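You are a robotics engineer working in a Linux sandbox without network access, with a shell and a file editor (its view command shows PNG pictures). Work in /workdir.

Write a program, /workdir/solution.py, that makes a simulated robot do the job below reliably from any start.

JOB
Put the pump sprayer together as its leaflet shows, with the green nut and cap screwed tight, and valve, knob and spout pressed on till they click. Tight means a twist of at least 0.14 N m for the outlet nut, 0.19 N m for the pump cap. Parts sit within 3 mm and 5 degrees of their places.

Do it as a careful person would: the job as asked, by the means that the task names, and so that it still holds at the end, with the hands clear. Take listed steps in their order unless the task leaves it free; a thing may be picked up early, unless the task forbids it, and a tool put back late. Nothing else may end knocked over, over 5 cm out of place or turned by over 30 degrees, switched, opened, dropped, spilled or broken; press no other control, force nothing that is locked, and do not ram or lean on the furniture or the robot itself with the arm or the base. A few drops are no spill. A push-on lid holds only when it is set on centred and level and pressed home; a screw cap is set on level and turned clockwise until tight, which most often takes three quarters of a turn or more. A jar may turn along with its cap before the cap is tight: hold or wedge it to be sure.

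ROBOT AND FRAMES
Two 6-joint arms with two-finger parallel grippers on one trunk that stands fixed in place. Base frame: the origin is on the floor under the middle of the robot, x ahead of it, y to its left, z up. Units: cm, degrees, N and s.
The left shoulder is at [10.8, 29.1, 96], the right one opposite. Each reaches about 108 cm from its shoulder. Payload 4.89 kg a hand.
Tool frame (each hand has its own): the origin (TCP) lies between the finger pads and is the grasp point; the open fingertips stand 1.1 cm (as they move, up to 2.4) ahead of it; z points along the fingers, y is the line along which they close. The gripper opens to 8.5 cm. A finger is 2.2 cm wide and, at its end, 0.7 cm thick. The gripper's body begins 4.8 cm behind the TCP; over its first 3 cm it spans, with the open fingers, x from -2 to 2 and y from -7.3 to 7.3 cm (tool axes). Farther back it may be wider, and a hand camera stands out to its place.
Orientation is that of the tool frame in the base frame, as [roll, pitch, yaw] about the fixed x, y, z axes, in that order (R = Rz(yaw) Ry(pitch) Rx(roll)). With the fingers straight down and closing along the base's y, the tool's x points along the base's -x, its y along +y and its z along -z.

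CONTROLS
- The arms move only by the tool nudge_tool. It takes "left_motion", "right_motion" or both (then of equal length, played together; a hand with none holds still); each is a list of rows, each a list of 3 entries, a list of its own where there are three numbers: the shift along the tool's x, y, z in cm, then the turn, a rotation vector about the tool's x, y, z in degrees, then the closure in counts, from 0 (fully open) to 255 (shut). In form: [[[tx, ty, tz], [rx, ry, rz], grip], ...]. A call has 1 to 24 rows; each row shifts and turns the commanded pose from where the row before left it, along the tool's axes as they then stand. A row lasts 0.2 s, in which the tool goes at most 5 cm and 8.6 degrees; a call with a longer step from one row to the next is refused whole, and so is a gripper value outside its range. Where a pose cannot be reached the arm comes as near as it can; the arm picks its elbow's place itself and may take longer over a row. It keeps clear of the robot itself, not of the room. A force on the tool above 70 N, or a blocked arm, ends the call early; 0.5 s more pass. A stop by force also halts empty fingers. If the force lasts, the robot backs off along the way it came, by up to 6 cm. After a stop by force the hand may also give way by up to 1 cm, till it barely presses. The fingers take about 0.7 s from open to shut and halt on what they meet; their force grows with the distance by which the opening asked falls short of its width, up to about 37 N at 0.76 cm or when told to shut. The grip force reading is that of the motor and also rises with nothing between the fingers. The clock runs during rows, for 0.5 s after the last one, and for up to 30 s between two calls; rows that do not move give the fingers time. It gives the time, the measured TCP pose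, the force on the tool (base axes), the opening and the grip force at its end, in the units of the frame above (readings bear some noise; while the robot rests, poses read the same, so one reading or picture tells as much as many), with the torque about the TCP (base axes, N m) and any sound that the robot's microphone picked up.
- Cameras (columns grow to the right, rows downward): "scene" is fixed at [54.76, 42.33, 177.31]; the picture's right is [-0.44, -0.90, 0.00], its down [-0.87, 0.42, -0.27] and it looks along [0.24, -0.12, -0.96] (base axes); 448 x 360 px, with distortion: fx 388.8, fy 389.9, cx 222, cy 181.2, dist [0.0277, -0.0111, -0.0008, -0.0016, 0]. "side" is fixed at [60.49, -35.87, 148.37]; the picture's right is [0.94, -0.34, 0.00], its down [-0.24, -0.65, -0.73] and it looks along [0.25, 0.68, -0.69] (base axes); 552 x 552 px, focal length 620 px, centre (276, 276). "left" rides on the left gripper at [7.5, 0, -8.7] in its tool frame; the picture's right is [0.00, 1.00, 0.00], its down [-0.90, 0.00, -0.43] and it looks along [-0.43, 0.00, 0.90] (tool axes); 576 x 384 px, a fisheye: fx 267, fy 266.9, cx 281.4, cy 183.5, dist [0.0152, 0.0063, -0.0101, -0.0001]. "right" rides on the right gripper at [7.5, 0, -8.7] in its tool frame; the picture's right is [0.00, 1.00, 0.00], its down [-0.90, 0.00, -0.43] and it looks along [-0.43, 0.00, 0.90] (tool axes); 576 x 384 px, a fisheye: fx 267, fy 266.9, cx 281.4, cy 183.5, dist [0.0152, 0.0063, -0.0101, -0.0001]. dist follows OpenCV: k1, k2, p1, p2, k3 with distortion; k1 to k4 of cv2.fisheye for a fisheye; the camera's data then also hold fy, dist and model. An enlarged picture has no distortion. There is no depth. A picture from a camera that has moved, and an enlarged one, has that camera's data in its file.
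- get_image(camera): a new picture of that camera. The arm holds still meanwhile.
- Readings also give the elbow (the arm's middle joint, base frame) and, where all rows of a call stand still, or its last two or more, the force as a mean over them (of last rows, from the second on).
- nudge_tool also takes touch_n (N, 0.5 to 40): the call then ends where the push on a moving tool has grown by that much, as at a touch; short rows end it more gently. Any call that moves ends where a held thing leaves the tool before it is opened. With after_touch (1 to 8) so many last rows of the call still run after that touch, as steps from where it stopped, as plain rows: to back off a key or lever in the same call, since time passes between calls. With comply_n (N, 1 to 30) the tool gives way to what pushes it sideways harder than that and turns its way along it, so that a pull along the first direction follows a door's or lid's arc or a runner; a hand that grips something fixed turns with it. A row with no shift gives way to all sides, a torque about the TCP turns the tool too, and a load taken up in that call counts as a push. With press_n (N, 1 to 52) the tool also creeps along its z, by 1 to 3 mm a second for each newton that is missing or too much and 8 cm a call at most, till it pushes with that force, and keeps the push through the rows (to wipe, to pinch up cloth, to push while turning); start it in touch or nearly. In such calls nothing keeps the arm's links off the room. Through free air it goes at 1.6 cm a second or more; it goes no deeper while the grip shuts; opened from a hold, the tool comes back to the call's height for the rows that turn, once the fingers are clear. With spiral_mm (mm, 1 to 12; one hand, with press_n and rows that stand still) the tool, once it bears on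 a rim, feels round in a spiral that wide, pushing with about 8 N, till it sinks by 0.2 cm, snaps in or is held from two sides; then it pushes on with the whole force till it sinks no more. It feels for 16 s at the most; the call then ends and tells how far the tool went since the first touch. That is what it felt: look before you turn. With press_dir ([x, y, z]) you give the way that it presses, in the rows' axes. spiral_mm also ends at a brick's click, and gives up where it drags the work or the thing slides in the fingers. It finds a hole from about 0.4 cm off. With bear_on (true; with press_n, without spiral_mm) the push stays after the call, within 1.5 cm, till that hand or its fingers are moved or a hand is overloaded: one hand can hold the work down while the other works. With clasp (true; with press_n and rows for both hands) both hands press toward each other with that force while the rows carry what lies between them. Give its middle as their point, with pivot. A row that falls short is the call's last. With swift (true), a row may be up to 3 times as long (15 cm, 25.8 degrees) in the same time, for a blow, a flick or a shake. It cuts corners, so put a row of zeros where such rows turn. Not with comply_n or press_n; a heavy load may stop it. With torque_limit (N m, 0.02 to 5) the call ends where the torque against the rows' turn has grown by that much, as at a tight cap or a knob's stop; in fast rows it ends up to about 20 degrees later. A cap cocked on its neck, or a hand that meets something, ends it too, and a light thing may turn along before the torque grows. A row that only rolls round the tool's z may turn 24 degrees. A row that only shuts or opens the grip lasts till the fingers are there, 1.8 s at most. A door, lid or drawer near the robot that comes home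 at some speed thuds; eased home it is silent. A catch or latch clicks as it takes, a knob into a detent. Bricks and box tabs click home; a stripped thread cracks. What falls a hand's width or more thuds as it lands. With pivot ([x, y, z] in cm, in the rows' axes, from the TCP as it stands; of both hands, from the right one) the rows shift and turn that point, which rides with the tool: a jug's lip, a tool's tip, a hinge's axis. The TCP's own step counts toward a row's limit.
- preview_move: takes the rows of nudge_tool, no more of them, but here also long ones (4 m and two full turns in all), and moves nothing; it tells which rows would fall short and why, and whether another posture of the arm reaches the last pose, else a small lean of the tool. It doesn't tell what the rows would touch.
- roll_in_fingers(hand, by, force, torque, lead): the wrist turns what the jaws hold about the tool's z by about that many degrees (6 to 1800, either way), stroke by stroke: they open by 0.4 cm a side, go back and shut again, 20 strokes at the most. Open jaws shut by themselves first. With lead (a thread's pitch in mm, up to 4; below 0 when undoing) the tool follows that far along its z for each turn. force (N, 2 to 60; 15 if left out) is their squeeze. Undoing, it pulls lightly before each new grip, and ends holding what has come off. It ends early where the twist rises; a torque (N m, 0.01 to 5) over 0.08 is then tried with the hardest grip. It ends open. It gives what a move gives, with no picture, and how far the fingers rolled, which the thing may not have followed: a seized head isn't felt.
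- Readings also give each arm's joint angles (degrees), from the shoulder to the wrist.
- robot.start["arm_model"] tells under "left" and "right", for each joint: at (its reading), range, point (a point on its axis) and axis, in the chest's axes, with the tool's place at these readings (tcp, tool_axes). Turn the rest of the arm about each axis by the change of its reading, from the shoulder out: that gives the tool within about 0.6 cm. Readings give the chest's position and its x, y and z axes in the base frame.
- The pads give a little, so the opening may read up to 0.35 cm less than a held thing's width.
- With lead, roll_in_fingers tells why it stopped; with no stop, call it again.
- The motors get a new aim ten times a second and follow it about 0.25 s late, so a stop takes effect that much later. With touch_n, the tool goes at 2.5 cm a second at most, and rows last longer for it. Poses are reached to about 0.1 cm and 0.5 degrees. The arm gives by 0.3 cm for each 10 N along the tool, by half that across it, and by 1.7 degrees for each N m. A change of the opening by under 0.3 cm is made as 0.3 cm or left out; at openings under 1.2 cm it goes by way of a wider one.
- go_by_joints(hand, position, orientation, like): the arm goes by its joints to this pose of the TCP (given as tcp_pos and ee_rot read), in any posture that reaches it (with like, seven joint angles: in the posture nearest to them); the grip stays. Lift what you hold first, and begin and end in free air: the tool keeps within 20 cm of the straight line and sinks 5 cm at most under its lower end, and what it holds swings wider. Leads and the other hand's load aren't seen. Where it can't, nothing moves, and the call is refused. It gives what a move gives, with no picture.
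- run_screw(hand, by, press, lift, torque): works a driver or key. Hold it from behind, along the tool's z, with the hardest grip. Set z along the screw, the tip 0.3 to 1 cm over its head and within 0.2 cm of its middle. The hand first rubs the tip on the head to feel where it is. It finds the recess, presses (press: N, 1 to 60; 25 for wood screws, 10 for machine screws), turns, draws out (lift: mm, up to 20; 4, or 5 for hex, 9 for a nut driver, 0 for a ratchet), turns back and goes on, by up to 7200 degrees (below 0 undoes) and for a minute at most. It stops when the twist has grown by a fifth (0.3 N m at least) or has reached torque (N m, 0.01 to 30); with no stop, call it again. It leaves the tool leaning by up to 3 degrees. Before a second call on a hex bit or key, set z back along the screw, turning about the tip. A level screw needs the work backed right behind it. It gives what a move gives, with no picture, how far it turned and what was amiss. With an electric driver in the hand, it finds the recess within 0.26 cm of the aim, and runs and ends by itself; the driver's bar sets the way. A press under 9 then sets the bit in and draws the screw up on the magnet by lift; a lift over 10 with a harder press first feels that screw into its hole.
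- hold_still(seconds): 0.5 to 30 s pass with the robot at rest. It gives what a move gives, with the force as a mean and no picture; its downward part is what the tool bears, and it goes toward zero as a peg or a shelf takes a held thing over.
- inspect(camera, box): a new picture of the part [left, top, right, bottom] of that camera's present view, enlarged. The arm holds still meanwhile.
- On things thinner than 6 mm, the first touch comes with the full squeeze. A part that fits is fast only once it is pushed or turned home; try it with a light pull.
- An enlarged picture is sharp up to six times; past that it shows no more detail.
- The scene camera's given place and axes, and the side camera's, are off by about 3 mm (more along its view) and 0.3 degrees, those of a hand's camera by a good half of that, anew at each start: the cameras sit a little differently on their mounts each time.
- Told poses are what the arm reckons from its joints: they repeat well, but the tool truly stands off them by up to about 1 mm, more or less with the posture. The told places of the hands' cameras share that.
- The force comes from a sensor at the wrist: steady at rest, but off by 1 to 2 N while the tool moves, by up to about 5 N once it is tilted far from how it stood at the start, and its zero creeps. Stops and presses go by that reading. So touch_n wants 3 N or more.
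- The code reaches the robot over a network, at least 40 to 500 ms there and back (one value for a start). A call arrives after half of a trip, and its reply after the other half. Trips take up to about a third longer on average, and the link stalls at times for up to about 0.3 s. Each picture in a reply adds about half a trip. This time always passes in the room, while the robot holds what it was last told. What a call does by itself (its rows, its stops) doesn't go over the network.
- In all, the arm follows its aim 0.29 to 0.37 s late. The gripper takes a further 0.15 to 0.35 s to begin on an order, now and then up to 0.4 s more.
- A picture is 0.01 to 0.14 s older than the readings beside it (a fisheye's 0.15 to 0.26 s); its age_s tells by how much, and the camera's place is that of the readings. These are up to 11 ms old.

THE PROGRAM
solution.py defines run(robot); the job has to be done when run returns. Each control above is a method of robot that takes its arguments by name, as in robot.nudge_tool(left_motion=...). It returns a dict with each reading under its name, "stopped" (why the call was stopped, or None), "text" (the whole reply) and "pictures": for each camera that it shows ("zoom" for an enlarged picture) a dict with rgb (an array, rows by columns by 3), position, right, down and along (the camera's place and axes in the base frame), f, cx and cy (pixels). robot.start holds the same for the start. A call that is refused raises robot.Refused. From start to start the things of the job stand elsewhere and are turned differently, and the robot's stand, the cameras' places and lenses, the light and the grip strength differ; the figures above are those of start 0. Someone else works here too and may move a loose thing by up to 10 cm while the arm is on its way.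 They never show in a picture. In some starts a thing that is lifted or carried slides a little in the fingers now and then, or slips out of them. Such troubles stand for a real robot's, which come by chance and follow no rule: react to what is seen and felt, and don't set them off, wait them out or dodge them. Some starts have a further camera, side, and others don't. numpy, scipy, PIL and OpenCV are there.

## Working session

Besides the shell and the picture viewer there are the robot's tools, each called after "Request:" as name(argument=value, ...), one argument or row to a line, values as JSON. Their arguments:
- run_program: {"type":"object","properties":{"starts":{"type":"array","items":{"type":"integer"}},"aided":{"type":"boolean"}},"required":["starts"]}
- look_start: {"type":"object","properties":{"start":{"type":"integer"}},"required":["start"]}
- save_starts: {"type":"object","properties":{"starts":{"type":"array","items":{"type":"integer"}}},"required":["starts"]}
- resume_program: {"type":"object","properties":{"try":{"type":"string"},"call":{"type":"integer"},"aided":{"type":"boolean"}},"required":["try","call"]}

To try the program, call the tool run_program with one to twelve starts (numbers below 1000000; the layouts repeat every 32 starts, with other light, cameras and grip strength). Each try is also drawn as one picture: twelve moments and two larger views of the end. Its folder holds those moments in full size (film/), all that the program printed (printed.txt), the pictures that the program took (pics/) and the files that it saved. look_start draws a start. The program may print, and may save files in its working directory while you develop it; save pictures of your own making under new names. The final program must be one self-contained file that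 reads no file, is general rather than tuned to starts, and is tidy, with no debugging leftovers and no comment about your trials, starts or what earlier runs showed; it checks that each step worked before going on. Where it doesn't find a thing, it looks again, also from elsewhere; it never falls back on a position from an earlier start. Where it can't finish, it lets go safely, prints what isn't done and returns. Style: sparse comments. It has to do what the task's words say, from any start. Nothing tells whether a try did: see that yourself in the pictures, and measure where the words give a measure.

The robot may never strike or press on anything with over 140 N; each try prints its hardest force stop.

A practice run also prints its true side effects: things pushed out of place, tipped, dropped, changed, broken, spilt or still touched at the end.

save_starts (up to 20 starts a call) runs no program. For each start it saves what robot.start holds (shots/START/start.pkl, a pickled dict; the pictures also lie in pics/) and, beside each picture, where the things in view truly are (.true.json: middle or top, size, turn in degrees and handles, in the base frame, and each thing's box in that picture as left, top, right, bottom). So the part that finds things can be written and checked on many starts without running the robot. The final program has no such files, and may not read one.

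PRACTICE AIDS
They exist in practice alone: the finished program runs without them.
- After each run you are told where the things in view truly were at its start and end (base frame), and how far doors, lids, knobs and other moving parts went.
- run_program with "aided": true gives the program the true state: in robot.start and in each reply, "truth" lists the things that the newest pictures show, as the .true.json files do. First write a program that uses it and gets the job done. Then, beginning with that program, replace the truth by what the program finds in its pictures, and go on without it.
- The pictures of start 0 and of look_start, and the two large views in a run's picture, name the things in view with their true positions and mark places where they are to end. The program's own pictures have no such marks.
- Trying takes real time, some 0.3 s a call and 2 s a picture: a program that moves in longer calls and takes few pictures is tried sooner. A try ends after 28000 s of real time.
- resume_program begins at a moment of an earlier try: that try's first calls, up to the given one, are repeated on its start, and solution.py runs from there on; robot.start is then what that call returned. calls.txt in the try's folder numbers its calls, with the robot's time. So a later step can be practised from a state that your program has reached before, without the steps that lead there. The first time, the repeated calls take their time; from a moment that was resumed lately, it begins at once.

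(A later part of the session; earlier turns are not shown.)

Request:
run_program(
  starts=[0,1,2,3,5,6,7,10,11,12,13,15],
  aided=true,
)

```text
start 0: the program crashed; ended at 604 s after 378 calls; force stops 0; side effects: none; picture: runs/031_start0/film.png
truly, at the start (base frame, cm): sprayer tank middle [88.3, 36.9, 78.5], turned -37.0 degrees; suction tube middle [84.8, 54.0, 79.1], turned -95.0 degrees; sealing ring middle [90.1, 6.8, 72.4], turned -141.0 degrees; pump barrel middle [89.3, 59.3, 76.9], turned 7.0 degrees; pump plunger middle [91.2, 53.5, 80.0], turned -95.0 degrees; outlet nut middle [103.5, 4.9, 73.4], turned -76.0 degrees; safety valve middle [70.6, 39.6, 73.2], turned -138.0 degrees; pump cap middle [67.0, 5.2, 73.5], turned 177.0 degrees; pump knob middle [77.6, 12.4, 73.5], turned -14.0 degrees; spray spout middle [69.6, 56.9, 72.9], turned -61.0 degrees
truly, at the end (base frame, cm): sprayer tank middle [88.5, 37.6, 78.5], turned -35.0 degrees; suction tube middle [82.4, 42.0, 79.1], turned -173.0 degrees; sealing ring middle [86.1, 39.4, 82.8], turned -168.0 degrees; pump barrel middle [86.1, 39.3, 80.9], turned 8.0 degrees; pump plunger middle [86.1, 39.3, 83.6], turned -109.0 degrees; outlet nut middle [82.3, 42.0, 84.7], turned -153.0 degrees; safety valve middle [83.4, 35.6, 84.4], turned -130.0 degrees; pump cap middle [86.1, 39.4, 84.9], turned -123.0 degrees; pump knob middle [77.6, 12.4, 73.5], turned -14.0 degrees; spray spout middle [69.6, 56.9, 72.9], turned -61.0 degrees; parts block middle [91.0, 53.5, 75.7], turned -95.0 degrees; spout rest middle [77.2, 24.3, 73.2], turned -90.0 degrees; sprayer leaflet middle [115.0, 31.0, 85.3], turned -85.0 degrees
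#148 tighten 40 28 -0.01 -> 15 0.26
#375 tighten 30 16 0.01 -> 15 0.16
Traceback (most recent call last):
  File "solution.py", line 1973, in run
    try: _run(PX)
         ~~~~^^^^
  File "solution.py", line 1833, in run
    job.mount(left[0])
    ~~~~~~~~~^^^^^^^^^
  File "solution.py", line 1926, in g
    t=time.process_time(); r=f(s,*a,**k)
                             ~^^^^^^^^^^
  File "solution.py", line 1666, in mount
    self.screw(name)
    ~~~~~~~~~~^^^^^^
  File "solution.py", line 1741, in screw
    tool, span = self.come_over(name, foot + thread.grasps[is_snug], width, width + 0.7)
                                             ~~~~~~~~~~~~~^^^^^^^^^
TypeError: tuple indices must be integers or slices, not numpy.bool

start 1: the program ran to its end; ended at 763 s after 516 calls; force stops 0; side effects: none; picture: runs/031_start1/film.png
truly, at the start (base frame, cm): sprayer tank middle [81.9, 31.2, 78.5], turned -176.0 degrees; suction tube middle [72.3, 44.9, 79.1], turned -64.0 degrees; sealing ring middle [61.2, 9.1, 72.4], turned 44.0 degrees; pump barrel middle [78.8, 53.6, 76.9], turned -47.0 degrees; pump plunger middle [78.2, 47.7, 80.0], turned -64.0 degrees; outlet nut middle [79.4, -2.3, 73.4], turned -157.0 degrees; safety valve middle [57.7, 35.9, 73.2], turned 19.0 degrees; pump cap middle [83.7, 19.4, 73.5], turned 163.0 degrees; pump knob middle [59.6, 18.4, 73.5], turned -111.0 degrees; spray spout middle [66.6, -1.2, 72.9], turned -151.0 degrees; spout rest middle [67.2, 19.3, 73.2], turned -90.0 degrees
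truly, at the end (base frame, cm): sprayer tank middle [81.8, 33.3, 78.5], turned 163.0 degrees; suction tube middle [89.2, 31.1, 79.1], turned -125.0 degrees; sealing ring middle [84.8, 32.5, 82.8], turned 47.0 degrees; pump barrel middle [84.6, 32.5, 80.9], turned -100.0 degrees; pump plunger middle [84.7, 32.4, 83.6], turned -92.0 degrees; outlet nut middle [89.1, 31.2, 84.7], turned -54.0 degrees; safety valve middle [86.0, 36.9, 84.4], turned -125.0 degrees; pump cap middle [84.7, 32.5, 84.8], turned 143.0 degrees; pump knob middle [84.7, 32.4, 90.6], turned -99.0 degrees; spray spout middle [90.4, 30.8, 87.4], turned 163.0 degrees
#146 tighten 40 28 0.01 -> 30 0.28
#384 tighten 25 16 0.01 -> 25 0.29
#435 spout: the spout cannot be lined up; trying again
real cpu 66

start 2: the program ran to its end; ended at 824 s after 524 calls; force stops 0; side effects: none; picture: runs/031_start2/film.png
truly, at the start (base frame, cm): sprayer tank middle [74.7, 37.8, 78.5], turned -97.0 degrees; suction tube middle [63.2, 55.0, 79.1], turned -90.0 degrees; sealing ring middle [77.0, 10.2, 72.4], turned -95.0 degrees; pump barrel middle [65.4, 63.2, 76.9], turned -178.0 degrees; pump plunger middle [69.7, 55.0, 80.0], turned -90.0 degrees; outlet nut middle [56.9, 19.8, 73.4], turned 48.0 degrees; safety valve middle [88.2, 39.6, 73.2], turned 89.0 degrees; pump cap middle [71.2, 21.5, 73.5], turned -100.0 degrees; pump knob middle [84.7, 21.9, 73.5], turned -77.0 degrees; spray spout middle [65.2, 5.3, 72.9], turned 39.0 degrees; parts block middle [69.5, 55.0, 75.7], turned -90.0 degrees; spout rest middle [62.2, 29.3, 73.2], turned -90.0 degrees
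truly, at the end (base frame, cm): sprayer tank middle [74.1, 38.5, 78.5], turned -118.0 degrees; suction tube middle [77.6, 45.1, 79.1], turned -104.0 degrees; sealing ring middle [75.5, 41.0, 82.8], turned -66.0 degrees; pump barrel middle [75.5, 41.1, 80.9], turned 124.0 degrees; pump plunger middle [75.6, 41.1, 83.6], turned -117.0 degrees; outlet nut middle [77.6, 45.2, 84.7], turned 123.0 degrees; safety valve middle [71.4, 43.3, 84.4], turned 155.0 degrees; pump cap middle [75.5, 41.1, 84.8], turned -134.0 degrees; pump knob middle [75.6, 41.1, 90.6], turned -66.0 degrees; spray spout middle [78.3, 46.4, 87.4], turned -117.0 degrees
#144 tighten 40 28 0.03 -> 15 0.32
#281 cap: the cap was missed; trying again
#288 FIND cap
#416 tighten 25 16 0.03 -> 25 0.28
real cpu 69

start 3: the program ran to its end; ended at 741 s after 473 calls; force stops 0; side effects: none; picture: runs/031_start3/film.png
truly, at the start (base frame, cm): sprayer tank middle [80.7, 30.5, 78.5], turned -35.0 degrees; suction tube middle [79.8, 46.2, 79.1], turned -83.0 degrees; sealing ring middle [64.8, 29.3, 72.4], turned -8.0 degrees; pump barrel middle [62.6, 37.8, 76.9], turned 131.0 degrees; pump plunger middle [86.3, 47.0, 80.0], turned -83.0 degrees; outlet nut middle [83.4, 9.5, 73.4], turned -68.0 degrees; safety valve middle [85.2, 0.4, 73.2], turned -161.0 degrees; pump cap middle [66.1, 4.9, 73.5], turned -134.0 degrees; pump knob middle [65.5, -3.3, 73.5], turned 126.0 degrees; spray spout middle [74.7, 5.7, 72.9], turned -67.0 degrees; spout rest middle [72.2, 19.3, 73.2], turned -90.0 degrees
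truly, at the end (base frame, cm): sprayer tank middle [80.4, 31.4, 78.5], turned -35.0 degrees; suction tube middle [74.1, 35.8, 79.1], turned -165.0 degrees; sealing ring middle [78.0, 33.2, 82.8], turned -10.0 degrees; pump barrel middle [77.9, 33.1, 80.9], turned 125.0 degrees; pump plunger middle [77.9, 33.2, 83.6], turned -100.0 degrees; outlet nut middle [74.1, 35.8, 84.7], turned -130.0 degrees; safety valve middle [75.3, 29.4, 84.4], turned -126.0 degrees; pump cap middle [77.9, 33.1, 84.9], turned -152.0 degrees; pump knob middle [77.9, 33.2, 90.6], turned 157.0 degrees; spray spout middle [73.0, 36.5, 87.4], turned -34.0 degrees
#144 tighten 40 28 0.02 -> 5 0.24
#376 tighten 30 16 0.00 -> 20 0.28
#427 spout: the spout cannot be lined up; trying again
real cpu 59

start 5: the program ran to its end; ended at 526 s after 282 calls; force stops 0; side effects: none; picture: runs/031_start5/film.png
truly, at the start (base frame, cm): sprayer tank middle [75.5, 26.1, 78.5], turned -98.0 degrees; suction tube middle [62.7, 44.1, 79.1], turned -84.0 degrees; sealing ring middle [58.9, 31.6, 72.4], turned -27.0 degrees; pump barrel middle [65.2, 53.1, 76.9], turned -10.0 degrees; pump plunger middle [69.1, 44.8, 80.0], turned -84.0 degrees; outlet nut middle [80.0, 10.2, 73.4], turned 107.0 degrees; safety valve middle [52.3, 14.4, 73.2], turned -162.0 degrees; pump cap middle [54.1, 43.3, 73.5], turned 162.0 degrees; pump knob middle [87.0, 51.0, 73.5], turned -125.0 degrees; spray spout middle [63.2, -0.1, 72.9], turned -92.0 degrees; spout rest middle [62.2, 19.3, 73.2], turned -90.0 degrees; parts block middle [68.9, 44.8, 75.7], turned -84.0 degrees
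truly, at the end (base frame, cm): sprayer tank middle [75.0, 26.1, 78.5], turned -102.0 degrees; suction tube middle [76.6, 33.5, 79.1], turned -88.0 degrees; sealing ring middle [75.6, 29.1, 82.8], turned -30.0 degrees; pump barrel middle [65.2, 53.1, 76.9], turned -10.0 degrees; pump plunger middle [69.1, 44.8, 80.0], turned -84.0 degrees; outlet nut middle [76.6, 33.5, 84.7], turned 148.0 degrees; safety valve middle [71.2, 30.0, 84.4], turned 33.0 degrees; pump cap middle [54.1, 43.3, 73.5], turned 162.0 degrees; pump knob middle [87.0, 51.0, 73.5], turned -125.0 degrees; spray spout middle [63.2, -0.1, 72.9], turned -92.0 degrees
#160 tighten 40 28 0.02 -> 25 0.24
#232 ring: the ring is not seen in its place; trying again
#235 FIND ring
#278 Not mounted: ring, barrel, plunger, cap, knob, spout. The reason: the ring is not to be found.
real cpu 39

start 6: the program ran to its end; ended at 849 s after 515 calls; force stops 0; side effects: none; picture: runs/031_start6/film.png
truly, at the start (base frame, cm): sprayer tank middle [75.7, 30.5, 78.5], turned -35.0 degrees; suction tube middle [74.2, 49.8, 79.1], turned -108.0 degrees; sealing ring middle [58.6, 31.2, 72.4], turned 93.0 degrees; pump barrel middle [59.6, 26.0, 76.9], turned 23.0 degrees; pump plunger middle [80.4, 47.8, 80.0], turned -108.0 degrees; outlet nut middle [70.8, -2.6, 73.4], turned -116.0 degrees; safety valve middle [85.7, 4.7, 73.2], turned 4.0 degrees; pump cap middle [64.3, 9.7, 73.5], turned 20.0 degrees; pump knob middle [89.9, 13.2, 73.5], turned 77.0 degrees; spray spout middle [60.0, 36.0, 72.9], turned 67.0 degrees; spout rest middle [67.2, 19.3, 73.2], turned -90.0 degrees
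truly, at the end (base frame, cm): sprayer tank middle [75.3, 31.0, 78.5], turned -42.0 degrees; suction tube middle [69.7, 36.1, 79.1], turned -175.0 degrees; sealing ring middle [73.0, 33.0, 82.8], turned 86.0 degrees; pump barrel middle [73.0, 33.0, 80.9], turned 24.0 degrees; pump plunger middle [73.0, 33.0, 83.6], turned -128.0 degrees; outlet nut middle [69.7, 36.1, 84.7], turned -62.0 degrees; safety valve middle [70.0, 29.6, 84.4], turned -153.0 degrees; pump cap middle [73.1, 33.0, 84.9], turned -22.0 degrees; pump knob middle [73.0, 33.0, 90.6], turned 89.0 degrees; spray spout middle [68.7, 37.0, 87.4], turned -42.0 degrees
#50 FIND nut
#149 tighten 40 28 0.00 -> 10 0.27
#396 tighten 25 16 0.02 -> 20 0.28
#430 spout: the arm was stopped: stopped in row 8 (left hand): the force on the tool changed by as much as was asked; the commanded pose now lies on the row's line, as far along as the tool got; trying again
#470 spout: the spout cannot be lined up; trying again
real cpu 74

start 7: the program ran to its end; ended at 846 s after 527 calls; force stops 0; side effects: none; picture: runs/031_start7/film.png
truly, at the start (base frame, cm): sprayer tank middle [82.5, 33.4, 78.5], turned -2.0 degrees; suction tube middle [69.2, 47.4, 79.1], turned -94.0 degrees; sealing ring middle [94.8, 4.4, 72.4], turned 3.0 degrees; pump barrel middle [93.1, 51.0, 76.9], turned 144.0 degrees; pump plunger middle [75.6, 46.9, 80.0], turned -94.0 degrees; outlet nut middle [68.1, 32.3, 73.4], turned 51.0 degrees; safety valve middle [64.2, 12.3, 73.2], turned -89.0 degrees; pump cap middle [76.7, -3.1, 73.5], turned -101.0 degrees; pump knob middle [89.2, 11.8, 73.5], turned -116.0 degrees; spray spout middle [72.2, 3.9, 72.9], turned 9.0 degrees; parts block middle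 [75.4, 46.9, 75.7], turned -94.0 degrees
truly, at the end (base frame, cm): sprayer tank middle [82.5, 33.8, 78.5], turned -2.0 degrees; suction tube middle [75.0, 34.1, 79.1], turned -150.0 degrees; sealing ring middle [79.5, 33.9, 82.8], turned -13.0 degrees; pump barrel middle [79.4, 33.8, 80.9], turned 97.0 degrees; pump plunger middle [79.5, 33.9, 83.6], turned -112.0 degrees; outlet nut middle [74.9, 34.1, 84.7], turned -165.0 degrees; safety valve middle [79.3, 29.3, 84.4], turned 115.0 degrees; pump cap middle [79.5, 33.9, 84.9], turned -78.0 degrees; pump knob middle [79.5, 33.9, 90.6], turned -99.0 degrees; spray spout middle [73.5, 34.1, 87.4], turned -2.0 degrees
#66 FIND nut
#173 tighten 40 28 0.01 -> 5 0.26
#228 ring: the ring cannot be made out in the fingers; trying again
#236 FIND ring
#423 tighten 25 16 0.02 -> 15 0.30
real cpu 66

start 10: the program ran to its end; ended at 99 s after 54 calls; force stops 0; side effects: none; picture: runs/031_start10/film.png
truly, at the start (base frame, cm): sprayer tank middle [91.6, 38.2, 78.5], turned 3.0 degrees; suction tube middle [84.1, 53.9, 79.1], turned -83.0 degrees; sealing ring middle [84.9, 4.8, 72.4], turned 121.0 degrees; pump barrel middle [98.5, 17.3, 76.9], turned 158.0 degrees; pump plunger middle [90.6, 54.7, 80.0], turned -83.0 degrees; outlet nut middle [106.5, 11.0, 73.4], turned -160.0 degrees; safety valve middle [76.9, 39.5, 73.2], turned -59.0 degrees; pump cap middle [81.4, 13.1, 73.5], turned 91.0 degrees; pump knob middle [71.8, 23.4, 73.5], turned 69.0 degrees; spray spout middle [98.8, 7.8, 72.9], turned 123.0 degrees
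truly, at the end (base frame, cm): sprayer tank middle [91.7, 38.2, 78.5], turned 2.0 degrees; suction tube middle [84.1, 37.9, 79.1], turned -121.0 degrees; sealing ring middle [84.9, 4.8, 72.4], turned 121.0 degrees; pump barrel middle [98.5, 17.3, 76.9], turned 158.0 degrees; pump plunger middle [90.6, 54.7, 80.0], turned -83.0 degrees; outlet nut middle [106.5, 11.0, 73.4], turned -160.0 degrees; safety valve middle [76.9, 39.5, 73.2], turned -59.0 degrees; pump cap middle [81.4, 13.1, 73.5], turned 91.0 degrees; pump knob middle [71.8, 23.4, 73.5], turned 69.0 degrees; spray spout middle [98.8, 7.8, 72.9], turned 123.0 degrees
#50 MAKE ROOM nut
#50 Not mounted: nut, valve, ring, barrel, plunger, cap, knob, spout. The reason: there is no room to take the nut.
real cpu 30

start 11: the program ran to its end; ended at 553 s after 377 calls; force stops 0; side effects: none; picture: runs/031_start11/film.png
truly, at the start (base frame, cm): sprayer tank middle [75.7, 40.5, 78.5], turned -35.0 degrees; suction tube middle [65.3, 56.4, 79.1], turned -93.0 degrees; sealing ring middle [58.7, 20.7, 72.4], turned 12.0 degrees; pump barrel middle [89.1, 55.3, 76.9], turned -58.0 degrees; pump plunger middle [71.8, 56.1, 80.0], turned -93.0 degrees; outlet nut middle [79.6, 8.1, 73.4], turned -46.0 degrees; safety valve middle [75.5, 19.7, 73.2], turned 36.0 degrees; pump cap middle [87.9, 16.2, 73.5], turned -59.0 degrees; pump knob middle [82.0, 25.4, 73.5], turned 125.0 degrees; spray spout middle [61.8, 37.7, 72.9], turned -99.0 degrees; carton leaflet middle [73.1, -40.8, 85.3], turned 90.0 degrees; parts block middle [71.6, 56.1, 75.7], turned -93.0 degrees; spout rest middle [67.2, 29.3, 73.2], turned -90.0 degrees
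truly, at the end (base frame, cm): sprayer tank middle [75.2, 40.4, 78.5], turned -38.0 degrees; suction tube middle [69.1, 45.1, 79.1], turned -145.0 degrees; sealing ring middle [58.7, 20.7, 72.4], turned 12.0 degrees; pump barrel middle [89.1, 55.3, 76.9], turned -58.0 degrees; pump plunger middle [71.8, 56.1, 80.0], turned -93.0 degrees; outlet nut middle [69.2, 45.0, 84.7], turned -72.0 degrees; safety valve middle [64.4, 10.0, 73.3], turned 32.0 degrees; pump cap middle [87.9, 16.2, 73.5], turned -59.0 degrees; pump knob middle [82.0, 25.4, 73.5], turned 125.0 degrees; spray spout middle [61.8, 37.7, 72.9], turned -99.0 degrees
#148 tighten 40 28 0.00 -> 30 0.23
#164 valve: there is no room to put the valve there; trying again
#175 FIND valve
#180 FIND valve
#185 FIND valve
#190 FIND valve
#195 FIND valve
#200 FIND valve
#202 valve: the valve cannot be made out; trying again
#209 FIND valve
#372 Not mounted: valve, ring, barrel, plunger, cap, knob, spout. The reason: the valve cannot be made out.
real cpu 96

start 12: the program ran to its end; ended at 537 s after 320 calls; force stops 0; side effects: none; picture: runs/031_start12/film.png
truly, at the start (base frame, cm): sprayer tank middle [88.0, 34.8, 78.5], turned 81.0 degrees; suction tube middle [73.2, 51.0, 79.1], turned -62.0 degrees; sealing ring middle [81.8, 7.1, 72.4], turned -59.0 degrees; pump barrel middle [85.7, 20.0, 76.9], turned -36.0 degrees; pump plunger middle [78.9, 54.1, 80.0], turned -62.0 degrees; outlet nut middle [64.5, 21.0, 73.4], turned -169.0 degrees; safety valve middle [71.6, 5.9, 73.2], turned -18.0 degrees; pump cap middle [72.5, 16.1, 73.5], turned 81.0 degrees; pump knob middle [64.3, 44.2, 73.5], turned -3.0 degrees; spray spout middle [81.6, 6.6, 73.5], turned 153.0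 degrees; parts block middle [78.7, 54.0, 75.7], turned -62.0 degrees
truly, at the end (base frame, cm): sprayer tank middle [89.2, 34.6, 78.5], turned 76.0 degrees; suction tube middle [87.4, 27.2, 79.1], turned -80.0 degrees; sealing ring middle [81.4, 8.2, 72.4], turned -71.0 degrees; pump barrel middle [85.7, 20.0, 76.9], turned -36.0 degrees; pump plunger middle [78.9, 54.1, 80.0], turned -62.0 degrees; outlet nut middle [87.3, 27.2, 84.7], turned 142.0 degrees; safety valve middle [92.9, 30.6, 84.4], turned -175.0 degrees; pump cap middle [72.5, 16.1, 73.5], turned 81.0 degrees; pump knob middle [64.3, 44.2, 73.5], turned -3.0 degrees; spray spout middle [81.4, 7.7, 73.3], turned 140.0 degrees
#147 tighten 40 28 0.01 -> 25 0.24
#156 FIND valve
#221 ring: the arm was stopped: stopped in row 7 (left hand): the force on the tool changed by as much as was asked; the commanded pose now lies on the row's line, as far along as the tool got; trying again
#228 MAKE ROOM ring
#236 ring: the arm was stopped: stopped in row 7 (left hand): the force on the tool changed by as much as was asked; the commanded pose now lies on the row's line, as far along as the tool got; trying again
#251 ring: the arm was stopped: stopped in row 7 (left hand): the force on the tool changed by as much as was asked; the commanded pose now lies on the row's line, as far along as the tool got; trying again
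#265 ring: the arm was stopped: stopped in row 7 (left hand): the force on the tool changed by as much as was asked; the commanded pose now lies on the row's line, as far along as the tool got; trying again
#275 ring: the arm was stopped: stopped in row 7 (left hand): the force on the tool changed by as much as was asked; the commanded pose now lies on the row's line, as far along as the tool got; trying again
#285 ring: the arm was stopped: stopped in row 8 (left hand): the force on the tool changed by as much as was asked; the commanded pose now lies on the row's line, as far along as the tool got; trying again
#292 MAKE ROOM ring
#316 Not mounted: ring, barrel, plunger, cap, knob, spout. The reason: the arm was stopped: stopped in row 7 (left hand): the force on the tool changed by as much as was asked; the commanded pose now lies on the row's line, as far along as the tool got.
real cpu 64

start 13: the program ran to its end; ended at 804 s after 499 calls; force stops 0; side effects: none; picture: runs/031_start13/film.png
truly, at the start (base frame, cm): sprayer tank middle [84.5, 27.1, 78.5], turned -94.0 degrees; suction tube middle [71.8, 50.3, 79.1], turned -92.0 degrees; sealing ring middle [67.1, 8.8, 72.4], turned -175.0 degrees; pump barrel middle [70.6, 55.6, 76.9], turned -111.0 degrees; pump plunger middle [78.3, 50.0, 80.0], turned -92.0 degrees; outlet nut middle [91.1, 11.3, 73.4], turned -84.0 degrees; safety valve middle [94.0, 2.6, 73.2], turned -148.0 degrees; pump cap middle [62.7, 37.6, 73.5], turned -96.0 degrees; pump knob middle [78.0, 10.3, 73.5], turned 109.0 degrees; spray spout middle [63.1, 23.9, 72.9], turned 24.0 degrees; parts block middle [78.1, 50.0, 75.7], turned -92.0 degrees; spout rest middle [72.2, 24.3, 73.2], turned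 -90.0 degrees
truly, at the end (base frame, cm): sprayer tank middle [83.8, 27.3, 78.5], turned -105.0 degrees; suction tube middle [85.8, 34.5, 79.1], turned -109.0 degrees; sealing ring middle [84.6, 30.2, 82.8], turned -141.0 degrees; pump barrel middle [84.5, 30.2, 80.9], turned -147.0 degrees; pump plunger middle [84.5, 30.2, 83.6], turned -121.0 degrees; outlet nut middle [85.8, 34.6, 84.7], turned 172.0 degrees; safety valve middle [80.2, 31.4, 84.4], turned -58.0 degrees; pump cap middle [84.6, 30.2, 84.9], turned -117.0 degrees; pump knob middle [84.5, 30.2, 90.6], turned 123.0 degrees; spray spout middle [86.2, 35.9, 87.4], turned -105.0 degrees
truly, parts that move: brown carton right top flap turns from 90 (shut) to 0 (open) degrees: -0 at the start, -0 to -0 on the way, -0 at the end
#146 tighten 40 28 0.01 -> 15 0.33
#199 ring: the ring was missed; trying again
#206 FIND ring
#393 tighten 30 16 0.01 -> 20 0.29
#445 spout: the spout cannot be lined up; trying again
real cpu 69

start 15: the program ran to its end; ended at 591 s after 400 calls; force stops 0; side effects: none; picture: runs/031_start15/film.png
truly, at the start (base frame, cm): sprayer tank middle [73.9, 35.4, 78.5], turned 3.0 degrees; suction tube middle [62.4, 48.9, 79.1], turned -88.0 degrees; sealing ring middle [78.5, 18.9, 72.4], turned -157.0 degrees; pump barrel middle [74.8, 56.5, 76.9], turned 25.0 degrees; pump plunger middle [68.9, 49.1, 80.0], turned -88.0 degrees; outlet nut middle [87.4, 7.5, 73.4], turned 63.0 degrees; safety valve middle [59.2, 20.5, 73.2], turned 147.0 degrees; pump cap middle [62.2, 11.8, 73.5], turned -39.0 degrees; pump knob middle [76.5, 8.0, 73.5], turned -155.0 degrees; spray spout middle [75.7, 22.1, 72.7], turned 40.0 degrees; parts block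 middle [68.7, 49.1, 75.7], turned -88.0 degrees; spout rest middle [67.2, 24.3, 73.2], turned -90.0 degrees
truly, at the end (base frame, cm): sprayer tank middle [73.9, 36.3, 78.5], turned 9.0 degrees; suction tube middle [66.3, 35.1, 79.1], turned -112.0 degrees; sealing ring middle [70.8, 35.8, 82.8], turned -143.0 degrees; pump barrel middle [74.8, 56.5, 76.9], turned 25.0 degrees; pump plunger middle [68.9, 49.1, 80.0], turned -88.0 degrees; outlet nut middle [66.4, 35.1, 84.7], turned 119.0 degrees; safety valve middle [71.7, 31.3, 84.4], turned -106.0 degrees; pump cap middle [62.2, 11.8, 73.5], turned -39.0 degrees; pump knob middle [76.5, 8.0, 73.5], turned -155.0 degrees; spray spout middle [75.5, 22.3, 72.9], turned 53.0 degrees
#47 FIND spout
#184 tighten 40 28 0.00 -> 10 0.25
#313 ring: the ring does not go in; trying again
#350 ring: the ring is not seen in its place; trying again
#353 FIND ring
#395 Not mounted: ring, barrel, plunger, cap, knob, spout. The reason: the ring is not to be found.
real cpu 61
```

```bash
cd /workdir && wc -l src/*.py dev/*.py && ls runs | tail -20
```

```text
   126 src/01_base.py
   186 src/02_shapes.py
   268 src/03_vision.py
   195 src/04_arm.py
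   190 src/05_scene.py
    68 src/06_eyes.py
   282 src/07_hand.py
   310 src/08_job.py
   215 src/09_steps.py
     9 dev/dbg.py
    59 dev/e0.py
    13 dev/e1.py
    15 dev/gather.py
    80 dev/hooks.py
    29 dev/lib.py
    60 dev/meas.py
    20 dev/pano.py
     4 dev/state.py
     6 dev/sum.py
    15 dev/util.py
    43 dev/x0.py
  2193 total
026_start8
027_start8
028_start8
029_start8
030_start1
030_start2
030_start4
030_start9
031_start0
031_start1
031_start10
031_start11
031_start12
031_start13
031_start15
031_start2
031_start3
031_start5
031_start6
031_start7
```

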